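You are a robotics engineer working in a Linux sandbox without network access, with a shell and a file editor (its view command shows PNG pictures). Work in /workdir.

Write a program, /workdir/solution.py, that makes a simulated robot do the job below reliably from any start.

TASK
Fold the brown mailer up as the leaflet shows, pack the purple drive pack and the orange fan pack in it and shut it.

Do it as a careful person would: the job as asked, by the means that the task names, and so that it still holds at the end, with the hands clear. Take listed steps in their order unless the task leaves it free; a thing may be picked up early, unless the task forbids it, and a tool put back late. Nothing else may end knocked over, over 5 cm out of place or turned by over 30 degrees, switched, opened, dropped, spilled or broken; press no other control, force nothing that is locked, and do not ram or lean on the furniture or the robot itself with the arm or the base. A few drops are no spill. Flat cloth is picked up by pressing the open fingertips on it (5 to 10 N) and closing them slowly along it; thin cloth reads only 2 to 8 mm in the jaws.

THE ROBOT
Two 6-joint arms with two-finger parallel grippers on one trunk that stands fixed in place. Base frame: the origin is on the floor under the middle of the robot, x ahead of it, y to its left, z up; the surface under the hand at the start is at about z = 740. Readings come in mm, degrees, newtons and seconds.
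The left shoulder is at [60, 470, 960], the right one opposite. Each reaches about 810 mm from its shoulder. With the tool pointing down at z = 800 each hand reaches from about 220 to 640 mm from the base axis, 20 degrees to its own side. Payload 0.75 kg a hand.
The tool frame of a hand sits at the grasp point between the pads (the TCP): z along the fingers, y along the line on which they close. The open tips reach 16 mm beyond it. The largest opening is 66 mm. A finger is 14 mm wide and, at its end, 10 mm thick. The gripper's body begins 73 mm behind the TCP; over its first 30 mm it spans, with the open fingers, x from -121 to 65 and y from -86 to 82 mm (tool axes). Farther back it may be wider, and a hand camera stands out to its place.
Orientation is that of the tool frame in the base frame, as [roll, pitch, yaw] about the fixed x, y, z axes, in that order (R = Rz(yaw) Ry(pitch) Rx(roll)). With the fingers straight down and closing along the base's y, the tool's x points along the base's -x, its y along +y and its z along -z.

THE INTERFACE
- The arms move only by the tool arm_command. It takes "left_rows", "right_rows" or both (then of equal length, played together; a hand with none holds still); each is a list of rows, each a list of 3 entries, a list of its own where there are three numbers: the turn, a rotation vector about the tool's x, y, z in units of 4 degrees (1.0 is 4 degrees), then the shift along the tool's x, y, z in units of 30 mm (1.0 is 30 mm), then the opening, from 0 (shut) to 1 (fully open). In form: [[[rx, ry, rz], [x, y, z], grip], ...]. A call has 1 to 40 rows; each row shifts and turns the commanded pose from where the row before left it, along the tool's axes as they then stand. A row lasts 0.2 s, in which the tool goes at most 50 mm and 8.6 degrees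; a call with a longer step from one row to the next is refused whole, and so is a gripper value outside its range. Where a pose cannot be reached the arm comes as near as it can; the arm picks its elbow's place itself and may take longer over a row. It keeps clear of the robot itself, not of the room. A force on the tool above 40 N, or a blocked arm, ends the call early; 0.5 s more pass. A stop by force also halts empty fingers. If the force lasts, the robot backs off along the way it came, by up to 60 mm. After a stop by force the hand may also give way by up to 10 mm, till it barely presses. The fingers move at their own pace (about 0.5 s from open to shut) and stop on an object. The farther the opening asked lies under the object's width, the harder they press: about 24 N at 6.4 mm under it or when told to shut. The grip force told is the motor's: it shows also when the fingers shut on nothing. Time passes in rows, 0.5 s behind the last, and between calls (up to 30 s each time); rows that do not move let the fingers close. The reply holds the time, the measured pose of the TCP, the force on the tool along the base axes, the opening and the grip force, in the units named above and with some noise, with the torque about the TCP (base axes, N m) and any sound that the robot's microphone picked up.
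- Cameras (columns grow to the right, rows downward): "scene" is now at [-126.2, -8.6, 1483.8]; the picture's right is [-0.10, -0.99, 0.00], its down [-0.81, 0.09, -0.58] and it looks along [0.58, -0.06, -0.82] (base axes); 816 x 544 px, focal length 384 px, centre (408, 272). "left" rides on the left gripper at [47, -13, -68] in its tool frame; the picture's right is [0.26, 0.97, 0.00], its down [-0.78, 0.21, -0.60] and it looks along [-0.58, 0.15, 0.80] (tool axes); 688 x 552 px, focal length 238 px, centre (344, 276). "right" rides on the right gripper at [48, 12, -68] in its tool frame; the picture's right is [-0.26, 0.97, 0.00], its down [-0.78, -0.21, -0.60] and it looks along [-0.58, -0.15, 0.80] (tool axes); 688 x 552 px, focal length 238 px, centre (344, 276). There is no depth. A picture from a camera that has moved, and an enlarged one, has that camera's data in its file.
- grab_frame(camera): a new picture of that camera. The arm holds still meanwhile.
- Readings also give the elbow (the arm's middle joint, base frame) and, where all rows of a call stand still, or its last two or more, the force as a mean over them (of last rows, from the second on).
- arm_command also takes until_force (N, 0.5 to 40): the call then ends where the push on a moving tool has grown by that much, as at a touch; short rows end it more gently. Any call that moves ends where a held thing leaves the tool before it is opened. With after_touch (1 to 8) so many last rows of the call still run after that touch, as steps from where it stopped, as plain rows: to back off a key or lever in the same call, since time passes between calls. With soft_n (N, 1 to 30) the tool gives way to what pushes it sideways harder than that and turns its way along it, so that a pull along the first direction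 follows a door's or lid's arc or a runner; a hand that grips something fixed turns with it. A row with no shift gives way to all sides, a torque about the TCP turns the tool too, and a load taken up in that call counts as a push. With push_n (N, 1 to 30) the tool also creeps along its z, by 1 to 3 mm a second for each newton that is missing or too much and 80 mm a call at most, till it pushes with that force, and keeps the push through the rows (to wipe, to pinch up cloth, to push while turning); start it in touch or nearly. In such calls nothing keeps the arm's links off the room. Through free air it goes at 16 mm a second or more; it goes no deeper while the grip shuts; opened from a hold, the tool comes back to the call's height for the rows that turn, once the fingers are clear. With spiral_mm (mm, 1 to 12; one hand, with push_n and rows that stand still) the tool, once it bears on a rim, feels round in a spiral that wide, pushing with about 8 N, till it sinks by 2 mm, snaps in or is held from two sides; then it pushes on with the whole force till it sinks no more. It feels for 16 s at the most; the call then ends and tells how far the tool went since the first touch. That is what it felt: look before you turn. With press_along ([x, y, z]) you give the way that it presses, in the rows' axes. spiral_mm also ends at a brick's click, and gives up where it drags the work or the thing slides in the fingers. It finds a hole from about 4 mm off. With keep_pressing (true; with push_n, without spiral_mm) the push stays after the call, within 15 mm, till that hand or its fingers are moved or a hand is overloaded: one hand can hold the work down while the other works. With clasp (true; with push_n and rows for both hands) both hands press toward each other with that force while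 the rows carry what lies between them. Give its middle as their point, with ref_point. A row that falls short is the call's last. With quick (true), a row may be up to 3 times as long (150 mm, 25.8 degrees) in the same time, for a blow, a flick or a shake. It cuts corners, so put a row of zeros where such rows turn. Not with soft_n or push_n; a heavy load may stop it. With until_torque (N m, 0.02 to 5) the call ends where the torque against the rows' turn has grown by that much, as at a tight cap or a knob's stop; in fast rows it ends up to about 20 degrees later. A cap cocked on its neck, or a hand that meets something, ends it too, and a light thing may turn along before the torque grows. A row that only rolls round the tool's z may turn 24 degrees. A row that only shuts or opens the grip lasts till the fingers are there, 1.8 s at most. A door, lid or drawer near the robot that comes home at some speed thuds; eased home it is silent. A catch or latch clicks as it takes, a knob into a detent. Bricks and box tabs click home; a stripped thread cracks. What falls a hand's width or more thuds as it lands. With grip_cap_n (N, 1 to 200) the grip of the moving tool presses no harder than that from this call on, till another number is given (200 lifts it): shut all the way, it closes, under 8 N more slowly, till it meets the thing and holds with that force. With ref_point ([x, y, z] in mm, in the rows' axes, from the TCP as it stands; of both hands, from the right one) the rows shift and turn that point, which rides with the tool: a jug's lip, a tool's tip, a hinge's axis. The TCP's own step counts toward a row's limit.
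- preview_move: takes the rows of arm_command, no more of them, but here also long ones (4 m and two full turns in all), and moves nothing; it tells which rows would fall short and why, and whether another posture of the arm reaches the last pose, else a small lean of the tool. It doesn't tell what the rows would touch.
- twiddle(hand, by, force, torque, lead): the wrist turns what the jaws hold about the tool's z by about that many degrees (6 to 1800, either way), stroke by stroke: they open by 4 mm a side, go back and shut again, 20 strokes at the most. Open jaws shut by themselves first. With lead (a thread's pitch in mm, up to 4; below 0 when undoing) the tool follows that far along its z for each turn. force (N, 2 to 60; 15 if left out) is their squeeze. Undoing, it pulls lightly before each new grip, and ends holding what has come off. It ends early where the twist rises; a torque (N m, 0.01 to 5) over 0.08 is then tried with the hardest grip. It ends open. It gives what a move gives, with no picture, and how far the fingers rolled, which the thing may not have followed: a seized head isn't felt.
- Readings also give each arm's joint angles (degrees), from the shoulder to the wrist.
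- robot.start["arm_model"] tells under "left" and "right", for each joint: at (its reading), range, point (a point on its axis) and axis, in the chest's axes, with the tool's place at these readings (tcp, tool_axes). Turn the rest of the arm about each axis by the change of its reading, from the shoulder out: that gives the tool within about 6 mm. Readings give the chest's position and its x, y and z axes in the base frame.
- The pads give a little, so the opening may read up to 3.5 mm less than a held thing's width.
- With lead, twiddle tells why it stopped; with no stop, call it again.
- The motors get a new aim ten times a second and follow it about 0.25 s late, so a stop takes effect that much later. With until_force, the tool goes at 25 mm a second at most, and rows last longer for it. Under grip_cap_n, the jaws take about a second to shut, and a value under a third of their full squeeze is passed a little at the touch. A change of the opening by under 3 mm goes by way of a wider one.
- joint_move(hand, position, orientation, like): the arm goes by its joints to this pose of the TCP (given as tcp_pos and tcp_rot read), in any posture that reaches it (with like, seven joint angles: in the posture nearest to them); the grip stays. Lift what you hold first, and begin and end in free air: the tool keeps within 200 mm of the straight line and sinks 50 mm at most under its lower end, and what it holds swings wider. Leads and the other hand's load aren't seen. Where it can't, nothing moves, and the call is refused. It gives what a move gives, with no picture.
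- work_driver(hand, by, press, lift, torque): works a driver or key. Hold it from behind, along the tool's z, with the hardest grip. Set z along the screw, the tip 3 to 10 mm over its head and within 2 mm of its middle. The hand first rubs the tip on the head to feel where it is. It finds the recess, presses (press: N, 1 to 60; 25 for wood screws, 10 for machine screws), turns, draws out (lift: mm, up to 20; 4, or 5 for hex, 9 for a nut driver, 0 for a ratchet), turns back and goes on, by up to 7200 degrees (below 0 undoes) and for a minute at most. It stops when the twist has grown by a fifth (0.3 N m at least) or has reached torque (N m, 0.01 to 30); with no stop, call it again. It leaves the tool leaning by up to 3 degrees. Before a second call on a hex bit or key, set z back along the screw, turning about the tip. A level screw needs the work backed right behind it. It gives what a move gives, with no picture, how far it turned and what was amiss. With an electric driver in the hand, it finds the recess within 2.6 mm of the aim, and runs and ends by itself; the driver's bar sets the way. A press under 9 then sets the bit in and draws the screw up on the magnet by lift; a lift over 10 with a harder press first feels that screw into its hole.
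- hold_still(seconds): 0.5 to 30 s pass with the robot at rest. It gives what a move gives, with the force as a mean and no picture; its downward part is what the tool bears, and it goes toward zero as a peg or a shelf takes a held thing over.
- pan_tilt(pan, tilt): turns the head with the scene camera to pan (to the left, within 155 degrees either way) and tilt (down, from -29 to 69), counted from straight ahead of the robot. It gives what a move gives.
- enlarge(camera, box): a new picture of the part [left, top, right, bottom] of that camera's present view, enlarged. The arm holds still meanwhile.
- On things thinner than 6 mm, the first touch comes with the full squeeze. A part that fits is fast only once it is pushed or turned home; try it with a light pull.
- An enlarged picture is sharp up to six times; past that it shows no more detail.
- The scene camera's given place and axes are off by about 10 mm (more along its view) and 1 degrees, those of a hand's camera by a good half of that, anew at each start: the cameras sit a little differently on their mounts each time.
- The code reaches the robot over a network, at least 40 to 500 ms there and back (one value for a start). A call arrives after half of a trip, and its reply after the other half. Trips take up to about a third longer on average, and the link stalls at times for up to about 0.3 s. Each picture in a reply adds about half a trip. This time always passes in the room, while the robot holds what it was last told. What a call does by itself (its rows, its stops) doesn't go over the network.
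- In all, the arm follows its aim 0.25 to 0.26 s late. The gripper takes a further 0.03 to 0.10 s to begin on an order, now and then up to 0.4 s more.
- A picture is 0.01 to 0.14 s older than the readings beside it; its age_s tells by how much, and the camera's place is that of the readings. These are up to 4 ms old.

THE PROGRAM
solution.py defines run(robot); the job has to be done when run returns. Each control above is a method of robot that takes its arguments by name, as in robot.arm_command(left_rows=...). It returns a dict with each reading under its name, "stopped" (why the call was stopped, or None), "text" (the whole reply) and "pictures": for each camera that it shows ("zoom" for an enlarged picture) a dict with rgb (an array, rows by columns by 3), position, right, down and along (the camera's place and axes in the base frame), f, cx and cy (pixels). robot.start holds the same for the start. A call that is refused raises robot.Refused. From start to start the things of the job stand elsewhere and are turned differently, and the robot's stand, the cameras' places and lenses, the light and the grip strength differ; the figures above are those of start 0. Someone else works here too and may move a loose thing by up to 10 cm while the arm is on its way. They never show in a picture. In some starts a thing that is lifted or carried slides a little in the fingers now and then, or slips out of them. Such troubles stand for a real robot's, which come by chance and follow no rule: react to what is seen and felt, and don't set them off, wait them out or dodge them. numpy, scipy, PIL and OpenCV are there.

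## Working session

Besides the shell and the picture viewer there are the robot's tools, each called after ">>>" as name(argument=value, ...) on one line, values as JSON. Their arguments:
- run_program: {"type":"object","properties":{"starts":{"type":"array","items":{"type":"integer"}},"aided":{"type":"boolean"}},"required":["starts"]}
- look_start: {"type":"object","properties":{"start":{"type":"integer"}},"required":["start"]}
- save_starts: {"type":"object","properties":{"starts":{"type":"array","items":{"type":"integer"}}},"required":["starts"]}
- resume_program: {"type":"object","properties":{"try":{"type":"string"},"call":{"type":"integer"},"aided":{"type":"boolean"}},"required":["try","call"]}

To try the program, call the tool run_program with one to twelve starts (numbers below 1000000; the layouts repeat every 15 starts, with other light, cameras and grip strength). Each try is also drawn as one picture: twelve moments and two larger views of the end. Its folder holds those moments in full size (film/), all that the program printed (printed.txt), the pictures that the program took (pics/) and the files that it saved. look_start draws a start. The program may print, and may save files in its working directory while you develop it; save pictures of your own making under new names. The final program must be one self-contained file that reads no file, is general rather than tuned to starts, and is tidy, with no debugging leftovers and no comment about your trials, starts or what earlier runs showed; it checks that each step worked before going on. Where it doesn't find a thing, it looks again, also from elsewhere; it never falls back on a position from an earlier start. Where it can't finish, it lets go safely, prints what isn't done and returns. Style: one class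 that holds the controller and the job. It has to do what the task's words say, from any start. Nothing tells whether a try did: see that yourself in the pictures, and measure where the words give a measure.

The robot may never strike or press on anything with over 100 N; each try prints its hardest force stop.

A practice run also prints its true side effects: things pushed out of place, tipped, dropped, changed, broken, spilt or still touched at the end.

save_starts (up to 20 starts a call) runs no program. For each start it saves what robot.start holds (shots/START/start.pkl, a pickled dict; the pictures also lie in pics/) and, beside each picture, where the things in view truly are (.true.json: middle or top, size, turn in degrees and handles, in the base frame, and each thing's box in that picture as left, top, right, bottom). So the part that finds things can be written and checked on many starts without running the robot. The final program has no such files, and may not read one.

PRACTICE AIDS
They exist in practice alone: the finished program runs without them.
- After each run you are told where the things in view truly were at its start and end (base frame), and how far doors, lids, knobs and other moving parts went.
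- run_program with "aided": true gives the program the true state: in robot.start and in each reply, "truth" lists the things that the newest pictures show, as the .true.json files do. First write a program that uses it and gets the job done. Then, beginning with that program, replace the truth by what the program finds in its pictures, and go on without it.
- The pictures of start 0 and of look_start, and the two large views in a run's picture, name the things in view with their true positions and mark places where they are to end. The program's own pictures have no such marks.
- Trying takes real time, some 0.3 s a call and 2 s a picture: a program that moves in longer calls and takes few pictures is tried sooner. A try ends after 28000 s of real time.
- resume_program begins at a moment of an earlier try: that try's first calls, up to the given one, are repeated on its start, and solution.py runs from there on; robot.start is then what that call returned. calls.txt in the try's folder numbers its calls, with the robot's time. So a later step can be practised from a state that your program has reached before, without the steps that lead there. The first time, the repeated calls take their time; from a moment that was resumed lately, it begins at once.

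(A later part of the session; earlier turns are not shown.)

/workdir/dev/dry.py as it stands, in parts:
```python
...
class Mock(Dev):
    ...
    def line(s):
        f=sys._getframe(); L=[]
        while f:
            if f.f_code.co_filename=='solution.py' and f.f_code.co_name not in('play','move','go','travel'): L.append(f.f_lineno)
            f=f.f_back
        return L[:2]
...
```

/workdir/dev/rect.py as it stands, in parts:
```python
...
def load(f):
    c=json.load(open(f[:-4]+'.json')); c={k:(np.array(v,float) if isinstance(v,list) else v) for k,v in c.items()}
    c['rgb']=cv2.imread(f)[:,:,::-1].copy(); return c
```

View /tmp/e.png

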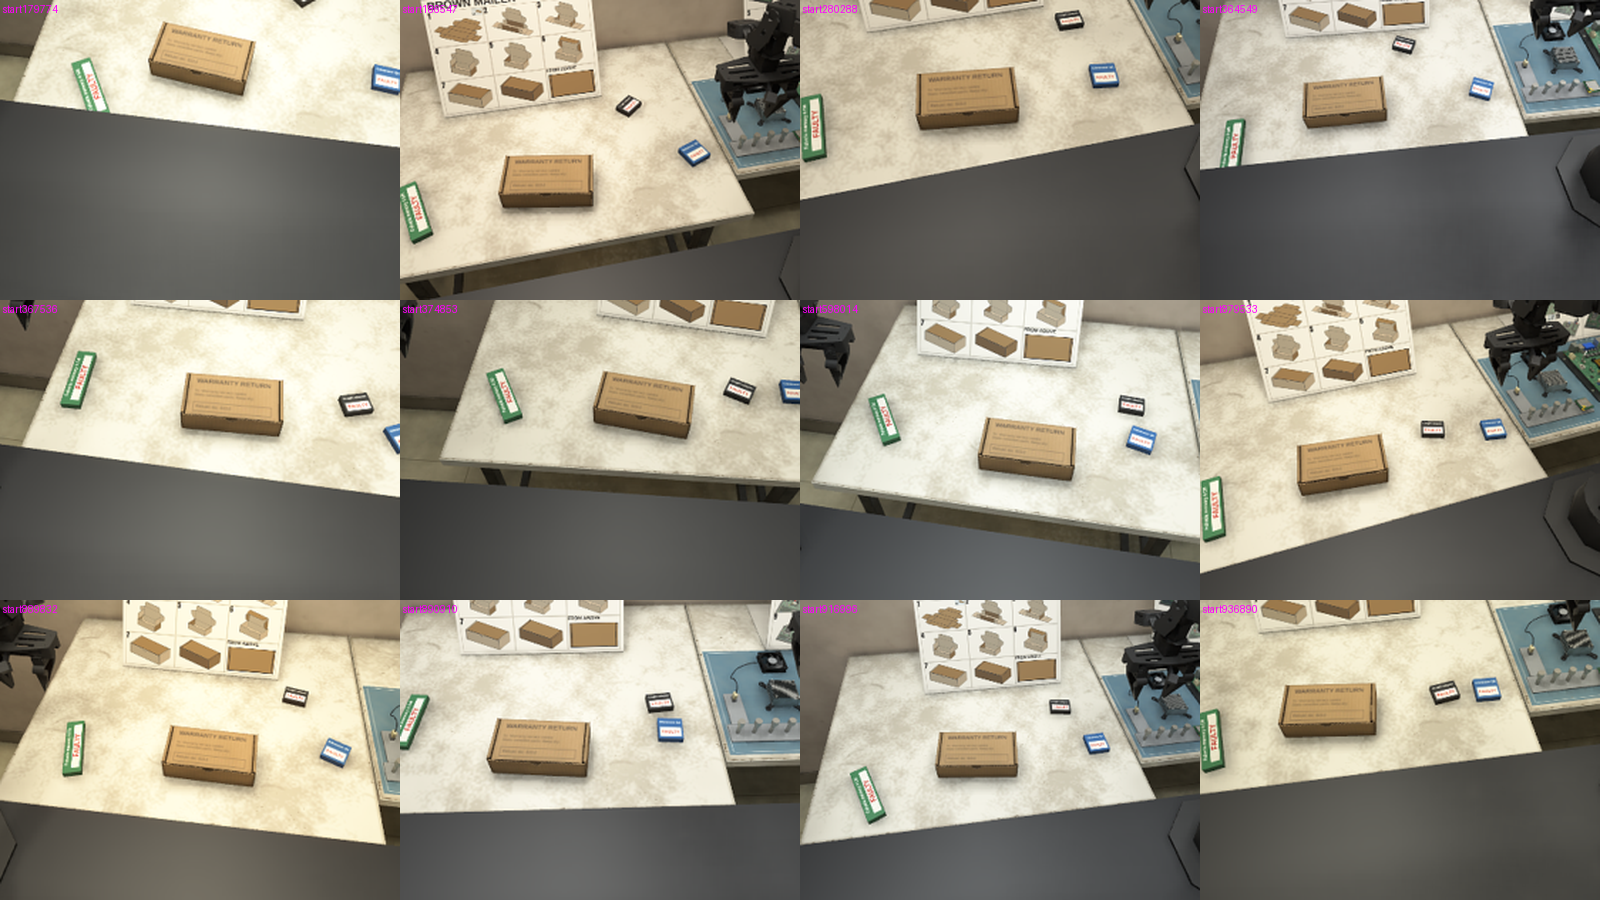

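View /tmp/m.png

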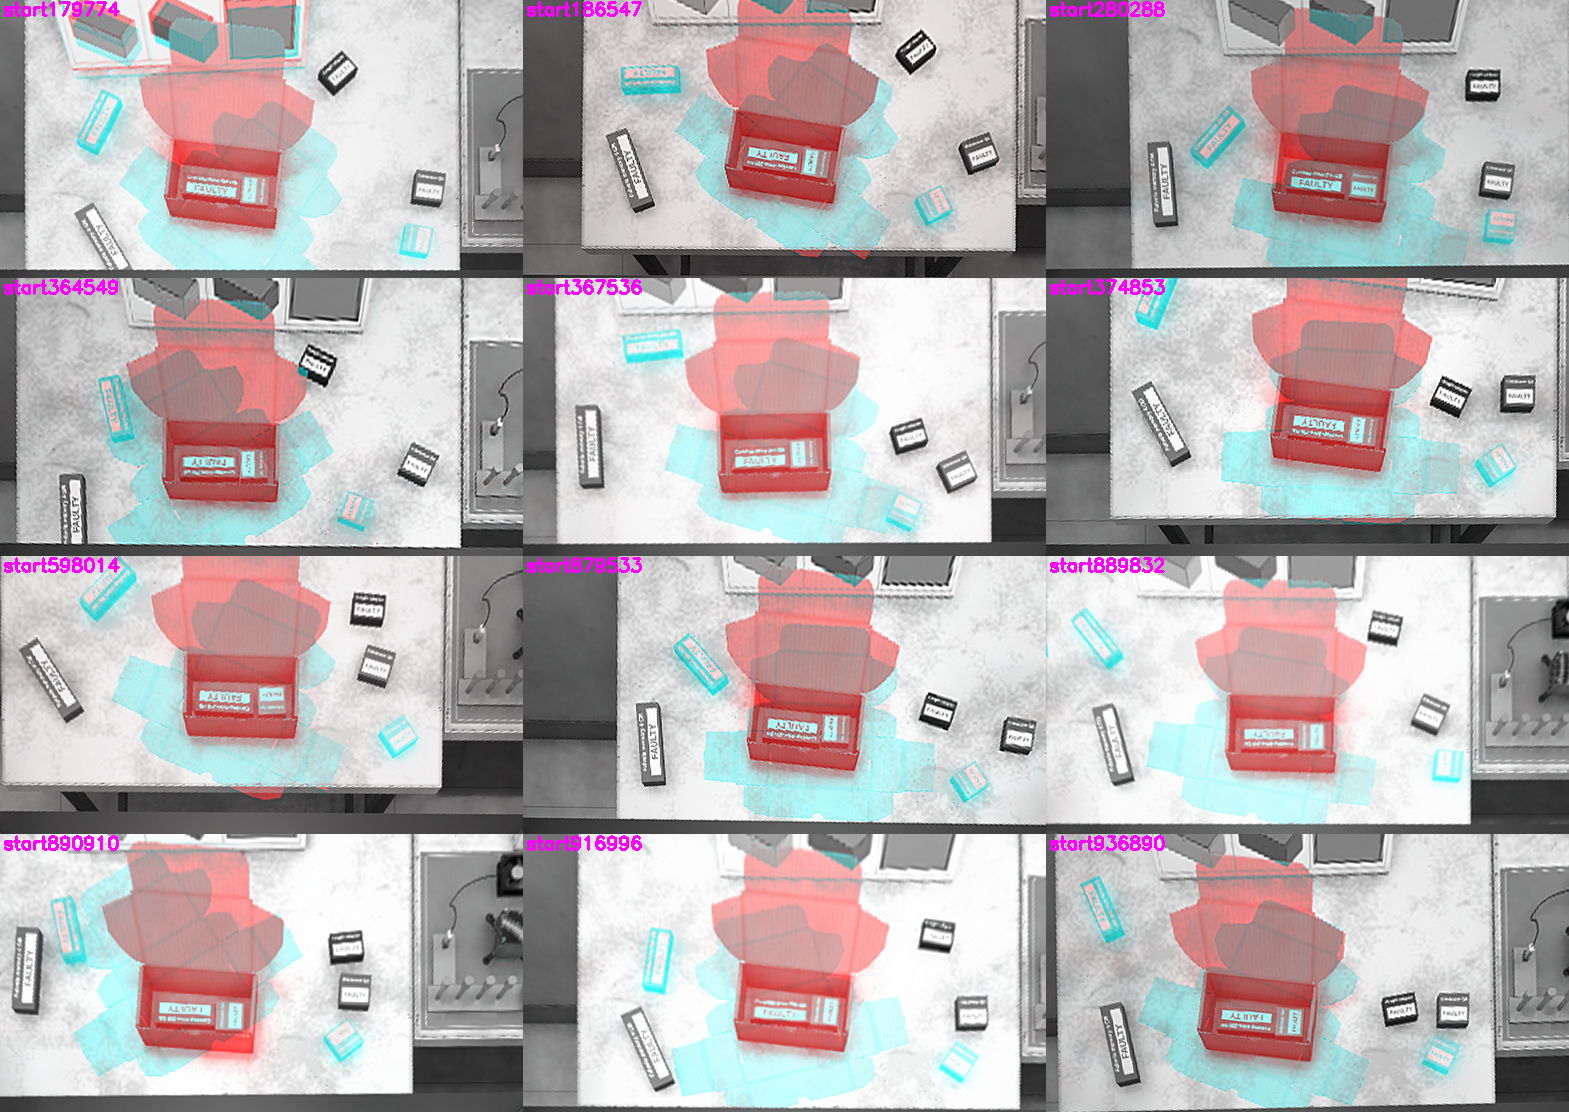

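```bash
cd /workdir && python3 - <<'E'
import glob,json,numpy as np,cv2
d='runs/064_start179774/pics/'
ims=[]
for f in sorted(glob.glob(d+'*_scene.png')+glob.glob(d+'*_zoom.png')):
    n=int(f.split('/')[-1][:3])
    if n>200: continue
    p=json.load(open(f[:-4]+'.json')); im=cv2.imread(f)
    A=np.c_[p['right'],p['down'],p['along']]
    xs,ys=np.arange(680,200,-1.6),np.arange(330,-260,-1.6)
    P=np.dstack([*np.meshgrid(ys,xs)[::-1],np.full((len(xs),len(ys)),741.)])
    L=(P-p['position'])@A; px=p['f']*L[...,:2]/L[...,2:]+(p['cx'],p['cy'])
    o=cv2.remap(im,np.float32(px),None,cv2.INTER_CUBIC)
    if (o.sum(2)==0).mean()>.35: continue
    cv2.line(o,(0,50),(400,50),(0,255,0),1); cv2.putText(o,f.split('/')[-1][:5],(3,290),0,.6,(255,0,255),2); ims.append(o)
ims=ims[1:17]
while len(ims)%4: ims.append(0*ims[0])
cv2.imwrite('/tmp/m.png',np.vstack([np.hstack(ims[i:i+4]) for i in range(0,len(ims),4)]))
E
```

```text
(no output)
```

View /tmp/m.png

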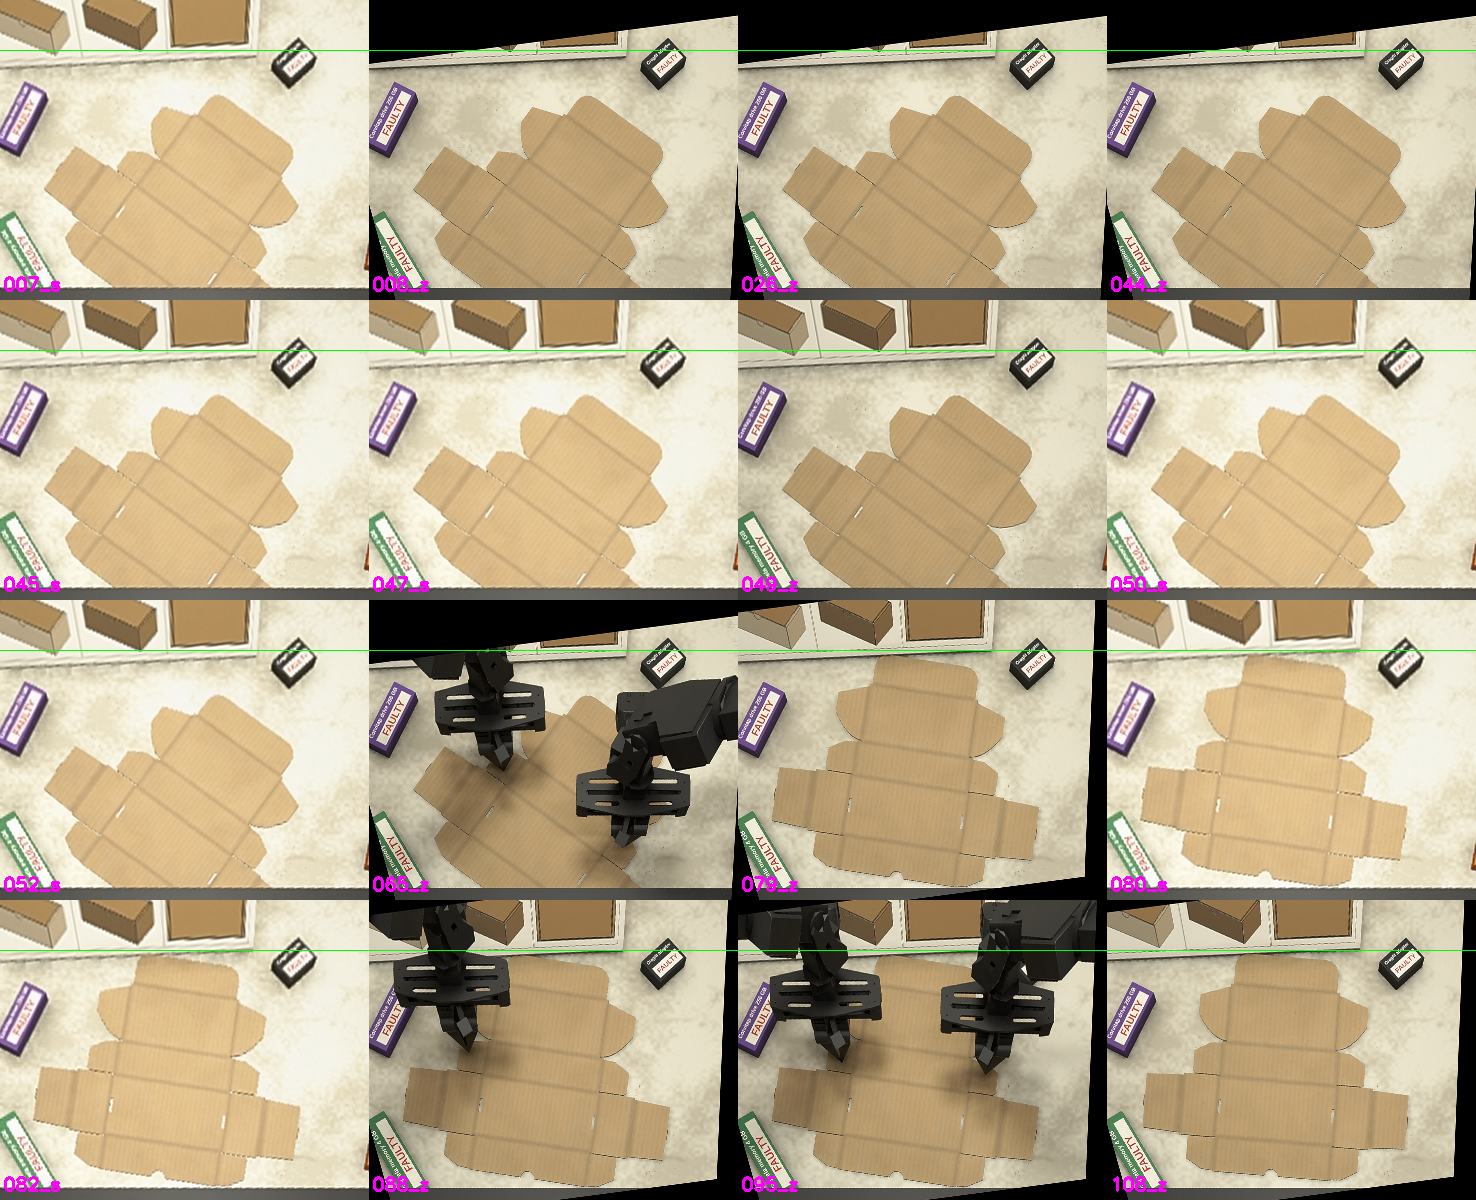

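```bash
cd /workdir && grep -H -E "left the tool|thud|not in the fingers|not where it had" runs/05[0-9]*/log.txt runs/06*/log.txt | cut -c6-190 | head -40; echo; grep -h see_hold runs/05[1-9]*/log.txt runs/063*/log.txt | cut -c1-120 | awk '{print}' | head -60
```

```text
051_start0/log.txt:   !! Failed: 411 the orange pack is not in the fingers
051_start0/log.txt:   !! Failed: 426 the orange pack is not in the fingers
051_start0/log.txt:   !! Failed: 447 the orange pack is not in the fingers
051_start4/log.txt:   !! Failed: 385 the purple pack was not where it had been
053_start4/log.txt:   !! Failed: 502 the mailer was not where it had been
053_start4/log.txt:FAILED the mailer was not where it had been
054_start9/log.txt:   !! stop 107 stopped in row 6 (left hand): the held thing left the tool; the commanded pose is now the measured one
055_start10/log.txt:   !! stop 446 stopped in row 1 (left hand): the held thing left the tool; the commanded pose is now the measured one
055_start9/log.txt:   !! Failed: 359 the purple pack is not in the fingers
058_start31/log.txt:   !! Failed: 329 the orange pack is not in the fingers
058_start31/log.txt:   !! 348 heard: thud
058_start31/log.txt:   !! Failed: 352 the orange pack is not in the fingers
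058_start37/log.txt:   !! Failed: 336 the orange pack is not in the fingers
058_start41/log.txt:   !! stop 489 stopped in row 9 (right hand): the held thing left the tool; the commanded pose is now the measured one
058_start41/log.txt:   !! stop 504 stopped in row 7 (right hand): the held thing left the tool; the commanded pose is now the measured one
058_start45/log.txt:   !! stop 298 stopped in row 5 (left hand): the held thing left the tool; the commanded pose is now the measured one
058_start50/log.txt:   !! Failed: 372 the purple pack is not in the fingers
058_start50/log.txt:   !! Failed: 398 the purple pack was not where it had been
058_start50/log.txt:   !! Failed: 432 the purple pack was not where it had been
058_start50/log.txt:   !! Failed: 464 the purple pack was not where it had been
058_start50/log.txt:   !! Failed: 490 the purple pack was not where it had been
058_start50/log.txt:   !! Failed: 517 the purple pack was not where it had been
058_start50/log.txt:   !! Failed: 543 the purple pack was not where it had been
058_start50/log.txt:   !! Failed: 569 the purple pack was not where it had been
058_start53/log.txt:   !! 146 heard: thud
059_start44/log.txt:   !! stop 380 stopped in row 9 (right hand): the held thing left the tool; the commanded pose is now the measured one
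059_start45/log.txt:   !! stop 376 stopped in row 4 (left hand): the held thing left the tool; the commanded pose is now the measured one

#396 see_hold [ 0.   9.5 -0. ] -> [ 0.   9.5 -0. ] true [-3.3  1.8 11.6] tilt8
#314 see_hold [ 0.   9.5 -0. ] -> [ 4.  -4.9 -5.7] true [ 0.4 -4.6 11.2] tilt8
#336 see_hold [ 0. 10. -0.] -> [ 0. 10. -0.] true [ 2.8  1.8 10.6] tilt8
#336 see_hold [ 0.   9.5 -0. ] -> [ 3.3 -5.8 -8.4] true [-1.4  0.9  9.5] tilt9
#358 see_hold [ 0. 10. -0.] -> [-1.   8.   5.5] true [ 1.4 -1.1 11.4] tilt9
#390 see_hold [ 0.   9.5 -0. ] -> [ 1.6  8.3 -5. ] true [-1.1 -1.9 10.3] tilt8
#412 see_hold [  0.   11.4 -12. ] -> [-1.1 13.  12.5] true [-2.7 -0.1  9.3] tilt25
#423 see_hold [-1.1 13.  12.5] -> [-1.5 12.2 12.5] true [ 0.4 -0.4 10.3] tilt8
#442 see_hold [ 0.  16.1  0.5] -> [ 0.3 17.7 -0.9] true [-1.4 -1.9 15.2] tilt1
#371 see_hold [ 0.   9.5 -0. ] -> [-0.3 11.   2.7] true [-4.1  3.  10.3] tilt8
#407 see_hold [ 0. 10. -0.] -> [ 2.2  9.7 -0.1] true [ 8.  -4.1  8.7] tilt7
#322 see_hold [ 0.   9.5 -0. ] -> [  9.8   3.  -12.8] true [-0.8 -2.6 11.2] tilt8
#446 see_hold [ 0. 10. -0.] -> [ 1.  11.4 -0.3] true [ 2.7 -3.1  7.7] tilt8
#349 see_hold [ 0. 10. -0.] -> [ 2.5 10.9 -1. ] true [ 7.2 -2.6  8.4] tilt7
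#401 see_hold [ 0. 10. -0.] -> [-0.7 12.6 -0. ] true [ 1.5 -1.7 10.7] tilt8
#441 see_hold [ 0. 10. -0.] -> [ 0.8 17.1  0.1] true [ 3.1  2.  15.5] tilt8
#437 see_hold [ 0. 10. -0.] -> [-0.6 10.6  0.2] true [ 4.4 -1.7  8.3] tilt8
#415 see_hold [ 0. 10. -0.] -> [-1.4  6.3  4.1] true [ 0.2 -1.6  9.3] tilt8
#356 see_hold [ 0. 10. -0.] -> [-0.8 10.9  0.1] true [-6.  -2.   8.7] tilt7
#417 see_hold [ 0. 10. -0.] -> [-0.1 11.4 -0.2] true [-2.1 -1.8  9.3] tilt8
#368 see_hold [ 0. 10. -0.] -> [ 0.5 11.3  0.2] true [-0.5 -1.7  8.2] tilt8
#356 see_hold [  0.   11.4 -12. ] -> [-1.1 16.1 12.5] true [-3.1  1.8 13.1] tilt26
#369 see_hold [ 0. 10. -0.] -> [ 0.3 10.4 -0.1] true [1.8 2.9 9.6] tilt8
#400 see_hold [ 0. 10. -0.] -> [-3.1 -2.7 11.9] true [-1.4 -3.4  8.2] tilt8
#419 see_hold [ 0.  16.   0.1] -> [-0.1 14.   1.7] true [ 1.9  1.5 14.9] tilt2
#362 see_hold [ 0. 10. -0.] -> [-0.1 10.3 -0.1] true [0.1 3.  9.4] tilt8
#457 see_hold [ 0. 10. -0.] -> [-1.2 12.6  0.5] true [ 0.9  2.5 10.9] tilt9
#391 see_hold [ 0. 10. -0.] -> [-0.7  9.   2.7] true [-1.7 -0.8  9.5] tilt8
#380 see_hold [ 0. 10. -0.] -> [-2.6 13.1 -0.5] true [-1.   2.5  9.8] tilt8
#449 see_hold [-0. 10.  0.] -> [-1.6 13.4  0.1] true [-0.  -3.7 10.6] tilt8
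#420 see_hold [-0. 10.  0.] -> [-0.  12.2  0.3] true [ 0.9 -1.2  9.2] tilt8
#370 see_hold [-0. 10.  0.] -> [ 0.7 11.5  0.1] true [ 2.7 -1.3  8.9] tilt8
#368 see_hold [-1.1 12.1 16. ] -> [-0.3 16.7 15.3] true [ 2.1 -2.2 13.9] tilt7
#387 see_hold [ 0.  16.1  0.5] -> [-0.9 18.8 -1.4] true [ 1.2 -1.  16.5] tilt0
#423 see_hold [-0. 10.  0.] -> [ 0.2 15.3  0.7] true [-0.9 -2.8 13.6] tilt8
#369 see_hold [-0. 10.  0.] -> [-0.8 15.8  0.9] true [ 1.3  1.5 14.8] tilt8
#390 see_hold [-0. 10.  0.] -> [-0.5 14.2 -0.1] true [ -0.4 -11.3  10.6] tilt8
#389 see_hold [-0. 10.  0.] -> [ 1.4 11.3  1.6] true [ 2.6  2.7 10.8] tilt8
#369 see_hold [-0. 10.  0.] -> [ 1.2 16.3 -0.4] true [ 0.3  3.7 14.7] tilt8
#398 see_hold [-0. 10.  0.] -> [-0.1 11.3  0.4] true [-1.   1.8  9.6] tilt8
#368 see_hold [-0. 10.  0.] -> [-1.1 13.6  1.4] true [-0.7  3.2 13.2] tilt9
#395 see_hold [-0. 10.  0.] -> [-1.  11.1 -0.7] true [-1.3  2.6  8.1] tilt8
#452 see_hold [-0. 10.  0.] -> [-2.3 10.5  0.8] true [ 4.7 -2.9 10.4] tilt8
#368 see_hold [-0. 10.  0.] -> [-0.6 12.9  0.4] true [ 0.6 -1.3 10.2] tilt8
#369 see_hold [-0. 10.  0.] -> [ 0.1 12.  -0.5] true [-0.3 -1.5 10.1] tilt7
#370 see_hold [-0.9 11.6 12. ] -> [-2.8 14.9 12.8] true [-1.4 -1.4 12.9] tilt8
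#389 see_hold [-0.  16.1 -0.2] -> [ 0.9 20.6 -1.3] true [ 0.1  0.5 16.8] tilt0
#401 see_hold [-0. 10.  0.] -> [-0.8 10.9 -0.2] true [-2.4 -3.6  8.6] tilt8
#397 see_hold [-0. 10.  0.] -> [ 1.6 16.2 -0.1] true [-0.2  3.4 13.8] tilt8
#385 see_hold [-0. 10.  0.] -> [ 1.6 13.   0.7] true [  2.7 -10.7  10.2] tilt8
#368 see_hold [-0.7 11.   8. ] -> [ 1.8 18.   7.1] true [ 2.9 -1.4 15.9] tilt8
#390 see_hold [-0. 10.  0.] -> [-2.2 11.4  0.2] true [-0.5 -3.8  9.1] tilt8
#385 see_hold [-0. 10.  0.] -> [-0. 12.  0.] true [ 1.2 -0.8  9.9] tilt8
#386 see_hold [-0. 10.  0.] -> [ 0.  14.4  0.9] true [ 1.   2.3 13.4] tilt8
#415 see_hold [-0.4 10.5  4. ] -> [ 1.6 11.7  4.5] true [ 2.5  1.5 10.1] tilt8
#390 see_hold [-0. 10.  0.] -> [ 2.4 16.2  0.2] true [ 5.1 -0.6 15.4] tilt8
#392 see_hold [-0. 10.  0.] -> [ 1.5 12.4 -0.1] true [-2.5 -0.9  9.4] tilt8
#409 see_hold [-0. 10.  0.] -> [-1.8 11.3  0.2] true [-4.1 -2.2  8.8] tilt8
#429 see_hold [-0. 10.  0.] -> [-0.3 13.3 -0. ] true [-1.1  0.5 10.3] tilt8
#394 see_hold [-0. 10.  0.] -> [ 1.2 13.3  0.1] true [ 1.2 -2.5 11. ] tilt8
```

```bash
cd /workdir && grep -n -B9 -A14 "Failed: 359" runs/055_start9/log.txt | cut -c1-150; for d in runs/060_start* runs/061_start* runs/064_start*; do echo -n "$(basename $d | sed s/start//):$(wc -l < $d/calls.txt) "; done; echo; grep -h -A3 "DROP" runs/058*/log.txt | cut -c1-140 | head -30
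```

```text
253-#350 v74 scene 0.84/334 pose[408.7  27.6  -5.1] d[14.1  2.1 -7.1] | base[1 3 1] 0 | EST Lt=90 Li=90
254-#351 v75 spot scene orange [376.8 -37.2  20.7] err [-36.2 -12.2] 17.7 box[  8.9 -52. ] z10.0 tilt0
255-#352 v76 spot scene orange [412.9 -26.6   3.4] err [-0.1 -1.6] 0.4 box[  8.9 -52. ] z10.0 tilt0
256-== pack_purple call 352 t=996
257-#353 v77 spot scene purple [606.3 265.9 142.1] err [-1.7 -3.1] 6.1 box[177.  258.2] z8.0 tilt0
258-#354 v78 spot scene purple [606.  266.4 136.8] err [-2.  -2.6] 0.8 box[177.  258.2] z8.0 tilt0
259-#357 v79 spot left purple [607.8 268.9 135.9] err [-0.2 -0.1] -0.1 box[177.  258.2] z8.0 tilt0
260-#358 l[177 258   3] e[ 4.6  0.5 12.3] F[-7  2  0] w51.5 | 
261-#359 l[177 258   3] e[ 5.3  0.4 14.3] F[-7  2  0] w0.0 | 
262:   !! Failed: 359 the purple pack is not in the fingers
263-#360 l[177 258  28] e[ 3.  -0.6  5. ] F[ 7 -1 -1] w0.0 | 
264-#361 l[177 258 108] e[ 1.  -1.6  4.5] F[ 5 -1  0] w0.0 | 
265-#362 r[ -41 -423  240] e[ 0.  -0.8  0.3] F[-1  0 -1] w66.0 | 
266-#367 v80 scene 0.84/333 pose[408.8  27.5  -5.1] d[ 0.1 -0.1  0. ] | base[1 3 1] 0 | EST Lt=90 Li=90
267-#368 v81 spot scene purple [602.2 266.6 140.3] err [-2.8 -2.4] 4.3 box[174. 258.] z8.0 tilt0
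268-#369 v82 spot scene purple [602.6 266.7 136.8] err [-2.4 -2.3] 0.8 box[174. 258.] z8.0 tilt0
269-#372 v83 spot left purple [604.3 269.3 135.8] err [-0.7  0.3] -0.2 box[174. 258.] z8.0 tilt0
270-#373 l[173 258   3] e[-1.3  3.3 -0.6] F[-2  1  0] w52.1 | 
271-#374 l[173 258   3] e[-1.3  3.  -0.3] F[ 4 -1  1] w36.0 | 
272-#375 l[173 258  93] e[-2.1  1.1 -4. ] F[ 5 -1 -2] w36.0 | 
273-#379 v84 left 0.84/117 pose[407.4  28.1  -4.9] d[-1.4  0.6  0.2] | base[2 2 1] -0 | EST Lt=90 Li=90
274-#380 see_hold [ 0. 10. -0.] -> [-2.6 13.1 -0.5] true [-1.   2.5  9.8] tilt8
275-#381 l[ 5 31 18] e[2.  0.3 2.7] F[ 1 -1  0] w36.0 | base[2 2 2] -0 tilt1
276-#382 l[ 5 31 10] e[-1.2  2.  -1.7] F[-2  1  0] w36.0 | base[2 2 3] -1 tilt2
060_60:537 060_61:476 060_62:476 060_63:493 060_64:511 060_65:480 060_66:495 060_67:481 060_68:535 060_69:477 060_70:451 060_71:499 061_104:475 061_119:494 061_431907:474 061_5003:621 061_70211:472 061_72:474 061_73:70 061_74:529 061_87:475 061_88:490 061_89:504 061_918244:530 064_179774:513 064_186547:483 064_280288:482 064_364549:546 064_367536:498 064_374853:501 064_598014:482 064_879533:481 064_889832:486 064_890910:540 064_916996:481 064_936890:482 
   DROP orange 0.99
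   !! 348 heard: thud
#348 r[-10 -34 115] e[ 0.6  0.  -0.4] F[-1 -1  1] w65.7 | 
#349 r[-10 -34 115] e[ 0.3  0.2 -0.2] F[-1 -1 -1] w0.0 | 
--
   DROP orange 0.99
#332 r[-10 -34 115] e[-2.1  0.7  1.7] F[0 1 1] w65.7 | 
#333 r[-10 -34 115] e[-1.5  0.5  1.9] F[-1 -1 -2] w0.0 | 
#336 v72 right 0.79/282 pose[410.1 -15.   -6.6] d[-0.5  0.  -0.2] | base[ 2 -1  1] 1 
--
   DROP orange 0.5
#51 r[-226 -208  100] e[ 0.5  0.2 -0.1] F[-2  0 -2] w66.1 | 
#52 r[-226 -208  100] e[0.7 0.6 0.1] F[-1  0 -2] w0.0 | 
#55 r[-239 -222   12] e[ 0.7 -0.5  6.1] F[-1  0  1] w0.0 | 
--
   DROP purple 0.8
#368 l[-14 123 122] e[-0.6 -0.9 -0.3] F[ 1 -1  0] w65.9 | 
#369 l[-14 123 122] e[-0.5 -0.9 -0.2] F[0 0 0] w0.0 | 
#372 v86 left 0.84/126 pose[370.9  89.1  -7.6] d[-0.3  0.3  0. ] | base[ 2 -2  1] -0 
--
   DROP purple 0.1
   !! 146 heard: thud
#146 l[ 96 206 100] e[-1.   1.7 -3. ] F[-2  2 -1] w65.8 | 
#147 l[ 96 206 100] e[-0.7  1.5 -2.5] F[-2  2 -1] w0.0 | 
```

```bash
cd /workdir && cmp solution.py dev/clean064.py && echo same && python3 -c "
import random; random.seed(12)
print([15*random.randrange(100,66000)+k for k in (10,11,12,10,11,12,0,4,6,8,13,14)])"
```

```text
same
[934540, 530366, 689217, 281860, 751841, 22857, 738285, 950209, 540306, 906323, 449068, 4784]
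```

>>> run_program(starts=[934540,530366,689217,281860,751841,22857,738285,950209,540306,906323,449068,4784])

```text
start 934540: the program ran to its end; ended at 1423 s after 487 calls; force stops 0; side effects: none; picture: runs/065_start934540/film.png
truly, at the start (base frame, mm): brown mailer middle [392.0, 6.0, 741.0], turned -96.0 degrees; purple drive pack middle [620.0, 278.0, 748.0], turned 66.0 degrees; brown mailer inside top [396.0, 6.0, 742.0], turned -96.0 degrees; orange fan pack middle [399.0, -386.0, 748.0], turned 79.0 degrees; brown mailer right inner wall middle [373.0, -176.0, 741.0], turned to -0.0 degrees (shut 90.0, open 0.0); brown mailer right front ear middle [306.0, -100.0, 741.0], turned to -0.0 degrees (shut 90.0, open 0.0); brown mailer right wall top middle [376.0, -147.0, 741.0], turned to -0.0 degrees (shut 90.0, open 0.0); brown mailer right outer wall middle [379.0, -117.0, 741.0], turned to -0.0 degrees (shut 90.0, open 0.0); brown mailer right back ear middle [455.0, -115.0, 741.0], turned to 0.0 degrees (shut 90.0, open 0.0); brown mailer front wall middle [316.0, 14.0, 741.0], turned to 0.0 degrees (shut 90.0, open 0.0); brown mailer right lid wing middle [533.0, -117.0, 741.0], turned to 0.0 degrees (shut 90.0, open 0.0); brown mailer back wall middle [468.0, -2.0, 741.0], turned to -0.0 degrees (shut 90.0, open 0.0); brown mailer lid middle [543.0, -9.0, 741.0], turned to -0.0 degrees (shut 90.0, open 0.0); blue processor pack middle [524.0, -362.0, 748.0], turned -96.0 degrees; black adapter pack middle [603.0, -237.0, 748.0], turned -55.0 degrees; brown mailer left front ear middle [330.0, 128.0, 741.0], turned to -0.0 degrees (shut 90.0, open 0.0)
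truly, at the end (base frame, mm): brown mailer middle [405.0, 13.0, 741.0], turned -92.0 degrees; thumb nut middle [436.0, -477.0, 766.0], turned -90.0 degrees; thumb nut middle [436.0, -513.0, 766.0], turned -90.0 degrees; thumb nut middle [436.0, -549.0, 766.0], turned -90.0 degrees; green memory pack middle [445.0, 276.0, 748.0], turned -12.0 degrees; thumb nut middle [436.0, -585.0, 766.0], turned -90.0 degrees; blue processor pack middle [524.0, -362.0, 748.0], turned -96.0 degrees; white fan plug middle [528.0, -490.0, 758.0], turned -90.0 degrees; brown mailer left wall top middle [408.0, 106.0, 797.0], turned to 94.5 degrees (shut 90.0, open 0.0); new processor middle [436.0, -642.0, 758.0], turned -87.0 degrees; brown mailer left front ear middle [378.0, 107.0, 769.0], turned to 89.4 degrees (shut 90.0, open 0.0); brown mailer left outer wall middle [408.0, 109.0, 769.0], turned to 89.5 degrees (shut 90.0, open 0.0); brown mailer left lid wing middle [407.0, 99.0, 775.0], turned to 92.3 degrees (shut 90.0, open 0.0); brown mailer left inner wall middle [408.0, 103.0, 769.0], turned to 84.7 degrees (shut 90.0, open 0.0); fan lead middle [597.0, -514.0, 759.0]; brown mailer right wall top middle [402.0, -81.0, 797.0], turned to 91.9 degrees (shut 90.0, open 0.0)
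truly, parts that move: brown mailer right inner wall turns from 90 (shut) to 0 (open) degrees: -0 at the start, -0.1 to 108 on the way, 87.4 at the end; brown mailer right front ear turns from 90 (shut) to 0 (open) degrees: -0 at the start, -20.9 to 141.1 on the way, 89.4 at the end; brown mailer right wall top turns from 90 (shut) to 0 (open) degrees: -0 at the start, -0.1 to 93.5 on the way, 91.9 at the end; brown mailer right outer wall turns from 90 (shut) to 0 (open) degrees: -0 at the start, -0 to 90.4 on the way, 89.5 at the end; brown mailer right back ear turns from 90 (shut) to 0 (open) degrees: 0 at the start, -1.1 to 165.2 on the way, 91.1 at the end; brown mailer front wall turns from 90 (shut) to 0 (open) degrees: 0 at the start, 0 to 146.5 on the way, 85.4 at the end; brown mailer right lid wing turns from 90 (shut) to 0 (open) degrees: 0 at the start, -6.4 to 161.3 on the way, 95.5 at the end; brown mailer back wall turns from 90 (shut) to 0 (open) degrees: -0 at the start, -0 to 145.7 on the way, 91.4 at the end
The mailer is folded, packed and shut.

start 530366: the program ran to its end; ended at 1372 s after 478 calls; force stops 0; side effects: none; picture: runs/065_start530366/film.png
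truly, at the start (base frame, mm): brown mailer middle [353.0, -74.0, 741.0], turned -62.0 degrees; purple drive pack middle [462.0, 273.0, 748.0], turned 13.0 degrees; brown mailer inside top [357.0, -72.0, 742.0], turned -62.0 degrees; orange fan pack middle [295.0, -309.0, 748.0], turned 138.0 degrees; brown mailer right front ear middle [340.0, -210.0, 741.0], turned to -0.0 degrees (shut 90.0, open 0.0); brown mailer right outer wall middle [410.0, -183.0, 741.0], turned to -0.0 degrees (shut 90.0, open 0.0); brown mailer right wall top middle [424.0, -210.0, 741.0], turned to -0.0 degrees (shut 90.0, open 0.0); brown mailer right inner wall middle [438.0, -237.0, 741.0], turned to -0.0 degrees (shut 90.0, open 0.0); brown mailer left back ear middle [366.0, 62.0, 741.0], turned to 0.0 degrees (shut 90.0, open 0.0); brown mailer left outer wall middle [296.0, 36.0, 741.0], turned to -0.0 degrees (shut 90.0, open 0.0); brown mailer left wall top middle [282.0, 63.0, 741.0], turned to -0.0 degrees (shut 90.0, open 0.0); blue processor pack middle [419.0, -332.0, 748.0], turned -97.0 degrees; brown mailer right back ear middle [472.0, -140.0, 741.0], turned to 0.0 degrees (shut 90.0, open 0.0); brown mailer front wall middle [286.0, -109.0, 741.0], turned to 0.0 degrees (shut 90.0, open 0.0); brown mailer left inner wall middle [268.0, 89.0, 741.0], turned to -0.0 degrees (shut 90.0, open 0.0); brown mailer left lid wing middle [438.0, 93.0, 741.0], turned to 0.0 degrees (shut 90.0, open 0.0)
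truly, at the end (base frame, mm): brown mailer middle [361.0, -10.0, 741.0], turned -94.0 degrees; purple drive pack middle [364.0, 14.0, 750.0], turned -92.0 degrees; brown mailer inside top [365.0, -10.0, 742.0], turned -94.0 degrees; orange fan pack middle [364.0, -64.0, 750.0], turned -93.0 degrees; thumb nut middle [386.0, -477.0, 766.0], turned -90.0 degrees; thumb nut middle [386.0, -513.0, 766.0], turned -90.0 degrees; blue processor pack middle [419.0, -332.0, 748.0], turned -97.0 degrees; green memory pack middle [310.0, 275.0, 748.0], turned -4.0 degrees; thumb nut middle [386.0, -549.0, 766.0], turned -90.0 degrees; white fan plug middle [478.0, -490.0, 758.0], turned -90.0 degrees; thumb nut middle [386.0, -585.0, 766.0], turned -90.0 degrees; fan lead middle [546.0, -515.0, 759.0]; brown mailer right wall top middle [354.0, -103.0, 797.0], turned to 94.7 degrees (shut 90.0, open 0.0); new processor middle [386.0, -642.0, 758.0], turned -87.0 degrees; finned heatsink middle [486.0, -605.0, 758.0], turned -94.0 degrees; brown mailer right outer wall middle [354.0, -106.0, 769.0], turned to 89.5 degrees (shut 90.0, open 0.0)
truly, parts that move: brown mailer right front ear turns from 90 (shut) to 0 (open) degrees: -0 at the start, -17.3 to 140.1 on the way, 89.4 at the end; brown mailer right outer wall turns from 90 (shut) to 0 (open) degrees: -0 at the start, -0.1 to 90 on the way, 89.5 at the end; brown mailer right wall top turns from 90 (shut) to 0 (open) degrees: -0 at the start, -0.1 to 100.1 on the way, 94.7 at the end; brown mailer right inner wall turns from 90 (shut) to 0 (open) degrees: -0 at the start, -0.1 to 107.8 on the way, 84.5 at the end; brown mailer left back ear turns from 90 (shut) to 0 (open) degrees: 0 at the start, -1.2 to 160.7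 on the way, 89.4 at the end; brown mailer left outer wall turns from 90 (shut) to 0 (open) degrees: -0 at the start, -0 to 90.4 on the way, 89.6 at the end; brown mailer left wall top turns from 90 (shut) to 0 (open) degrees: -0 at the start, -0 to 97.6 on the way, 94.5 at the end; brown mailer right back ear turns from 90 (shut) to 0 (open) degrees: 0 at the start, -11.8 to 161.1 on the way, 89.4 at the end
The mailer is folded, packed and shut.

start 689217: the program ran to its end; ended at 1346 s after 486 calls; force stops 0; side effects: none; picture: runs/065_start689217/film.png
truly, at the start (base frame, mm): brown mailer middle [324.0, 5.0, 741.0], turned -80.0 degrees; purple drive pack middle [597.0, 283.0, 748.0], turned 131.0 degrees; brown mailer inside top [328.0, 5.0, 742.0], turned -80.0 degrees; orange fan pack middle [387.0, -316.0, 748.0], turned 93.0 degrees; brown mailer right inner wall middle [355.0, -177.0, 741.0], turned to -0.0 degrees (shut 90.0, open 0.0); brown mailer right wall top middle [350.0, -148.0, 741.0], turned to -0.0 degrees (shut 90.0, open 0.0); brown mailer right outer wall middle [345.0, -118.0, 741.0], turned to -0.0 degrees (shut 90.0, open 0.0); brown mailer right back ear middle [417.0, -96.0, 741.0], turned to 0.0 degrees (shut 90.0, open 0.0); blue processor pack middle [309.0, -278.0, 748.0], turned -95.0 degrees; brown mailer right front ear middle [269.0, -121.0, 741.0], turned to -0.0 degrees (shut 90.0, open 0.0); brown mailer right lid wing middle [493.0, -76.0, 741.0], turned to 0.0 degrees (shut 90.0, open 0.0); brown mailer back wall middle [399.0, 17.0, 741.0], turned to -0.0 degrees (shut 90.0, open 0.0); black adapter pack middle [594.0, -209.0, 748.0], turned -68.0 degrees; thumb nut middle [386.0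, -427.0, 766.0], turned -90.0 degrees; brown mailer front wall middle [249.0, -8.0, 741.0], turned to 0.0 degrees (shut 90.0, open 0.0); brown mailer lid middle [473.0, 30.0, 741.0], turned to -0.0 degrees (shut 90.0, open 0.0)
truly, at the end (base frame, mm): brown mailer middle [386.0, 18.0, 741.0], turned -91.0 degrees; thumb nut middle [386.0, -427.0, 766.0], turned -90.0 degrees; thumb nut middle [386.0, -463.0, 766.0], turned -90.0 degrees; thumb nut middle [386.0, -499.0, 766.0], turned -90.0 degrees; blue processor pack middle [309.0, -278.0, 748.0], turned -95.0 degrees; thumb nut middle [386.0, -535.0, 766.0], turned -90.0 degrees; green memory pack middle [436.0, 315.0, 748.0], turned -7.0 degrees; white fan plug middle [478.0, -440.0, 758.0], turned -90.0 degrees; new processor middle [386.0, -592.0, 758.0], turned -87.0 degrees; fan lead middle [546.0, -465.0, 759.0]; finned heatsink middle [486.0, -555.0, 758.0], turned -94.0 degrees; brown mailer left wall top middle [388.0, 111.0, 797.0], turned to 94.0 degrees (shut 90.0, open 0.0); brown mailer left front ear middle [359.0, 112.0, 769.0], turned to 89.4 degrees (shut 90.0, open 0.0); brown mailer left outer wall middle [388.0, 114.0, 769.0], turned to 89.5 degrees (shut 90.0, open 0.0); brown mailer left lid wing middle [388.0, 104.0, 775.0], turned to 92.8 degrees (shut 90.0, open 0.0); brown mailer left inner wall middle [388.0, 109.0, 769.0], turned to 85.2 degrees (shut 90.0, open 0.0)
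truly, parts that move: brown mailer right inner wall turns from 90 (shut) to 0 (open) degrees: -0 at the start, -0.1 to 108.6 on the way, 84.3 at the end; brown mailer right wall top turns from 90 (shut) to 0 (open) degrees: -0 at the start, -0.1 to 99.9 on the way, 94.9 at the end; brown mailer right outer wall turns from 90 (shut) to 0 (open) degrees: -0 at the start, -0.2 to 90.4 on the way, 89.6 at the end; brown mailer right back ear turns from 90 (shut) to 0 (open) degrees: 0 at the start, -1.2 to 159.4 on the way, 89.8 at the end; brown mailer right front ear turns from 90 (shut) to 0 (open) degrees: -0 at the start, -21.2 to 144.8 on the way, 89.4 at the end; brown mailer right lid wing turns from 90 (shut) to 0 (open) degrees: 0 at the start, -8.6 to 155.7 on the way, 92.3 at the end; brown mailer back wall turns from 90 (shut) to 0 (open) degrees: -0 at the start, -0.1 to 145.8 on the way, 91.4 at the end; brown mailer front wall turns from 90 (shut) to 0 (open) degrees: 0 at the start, 0 to 146.7 on the way, 86.3 at the end
The mailer is folded, packed and shut.

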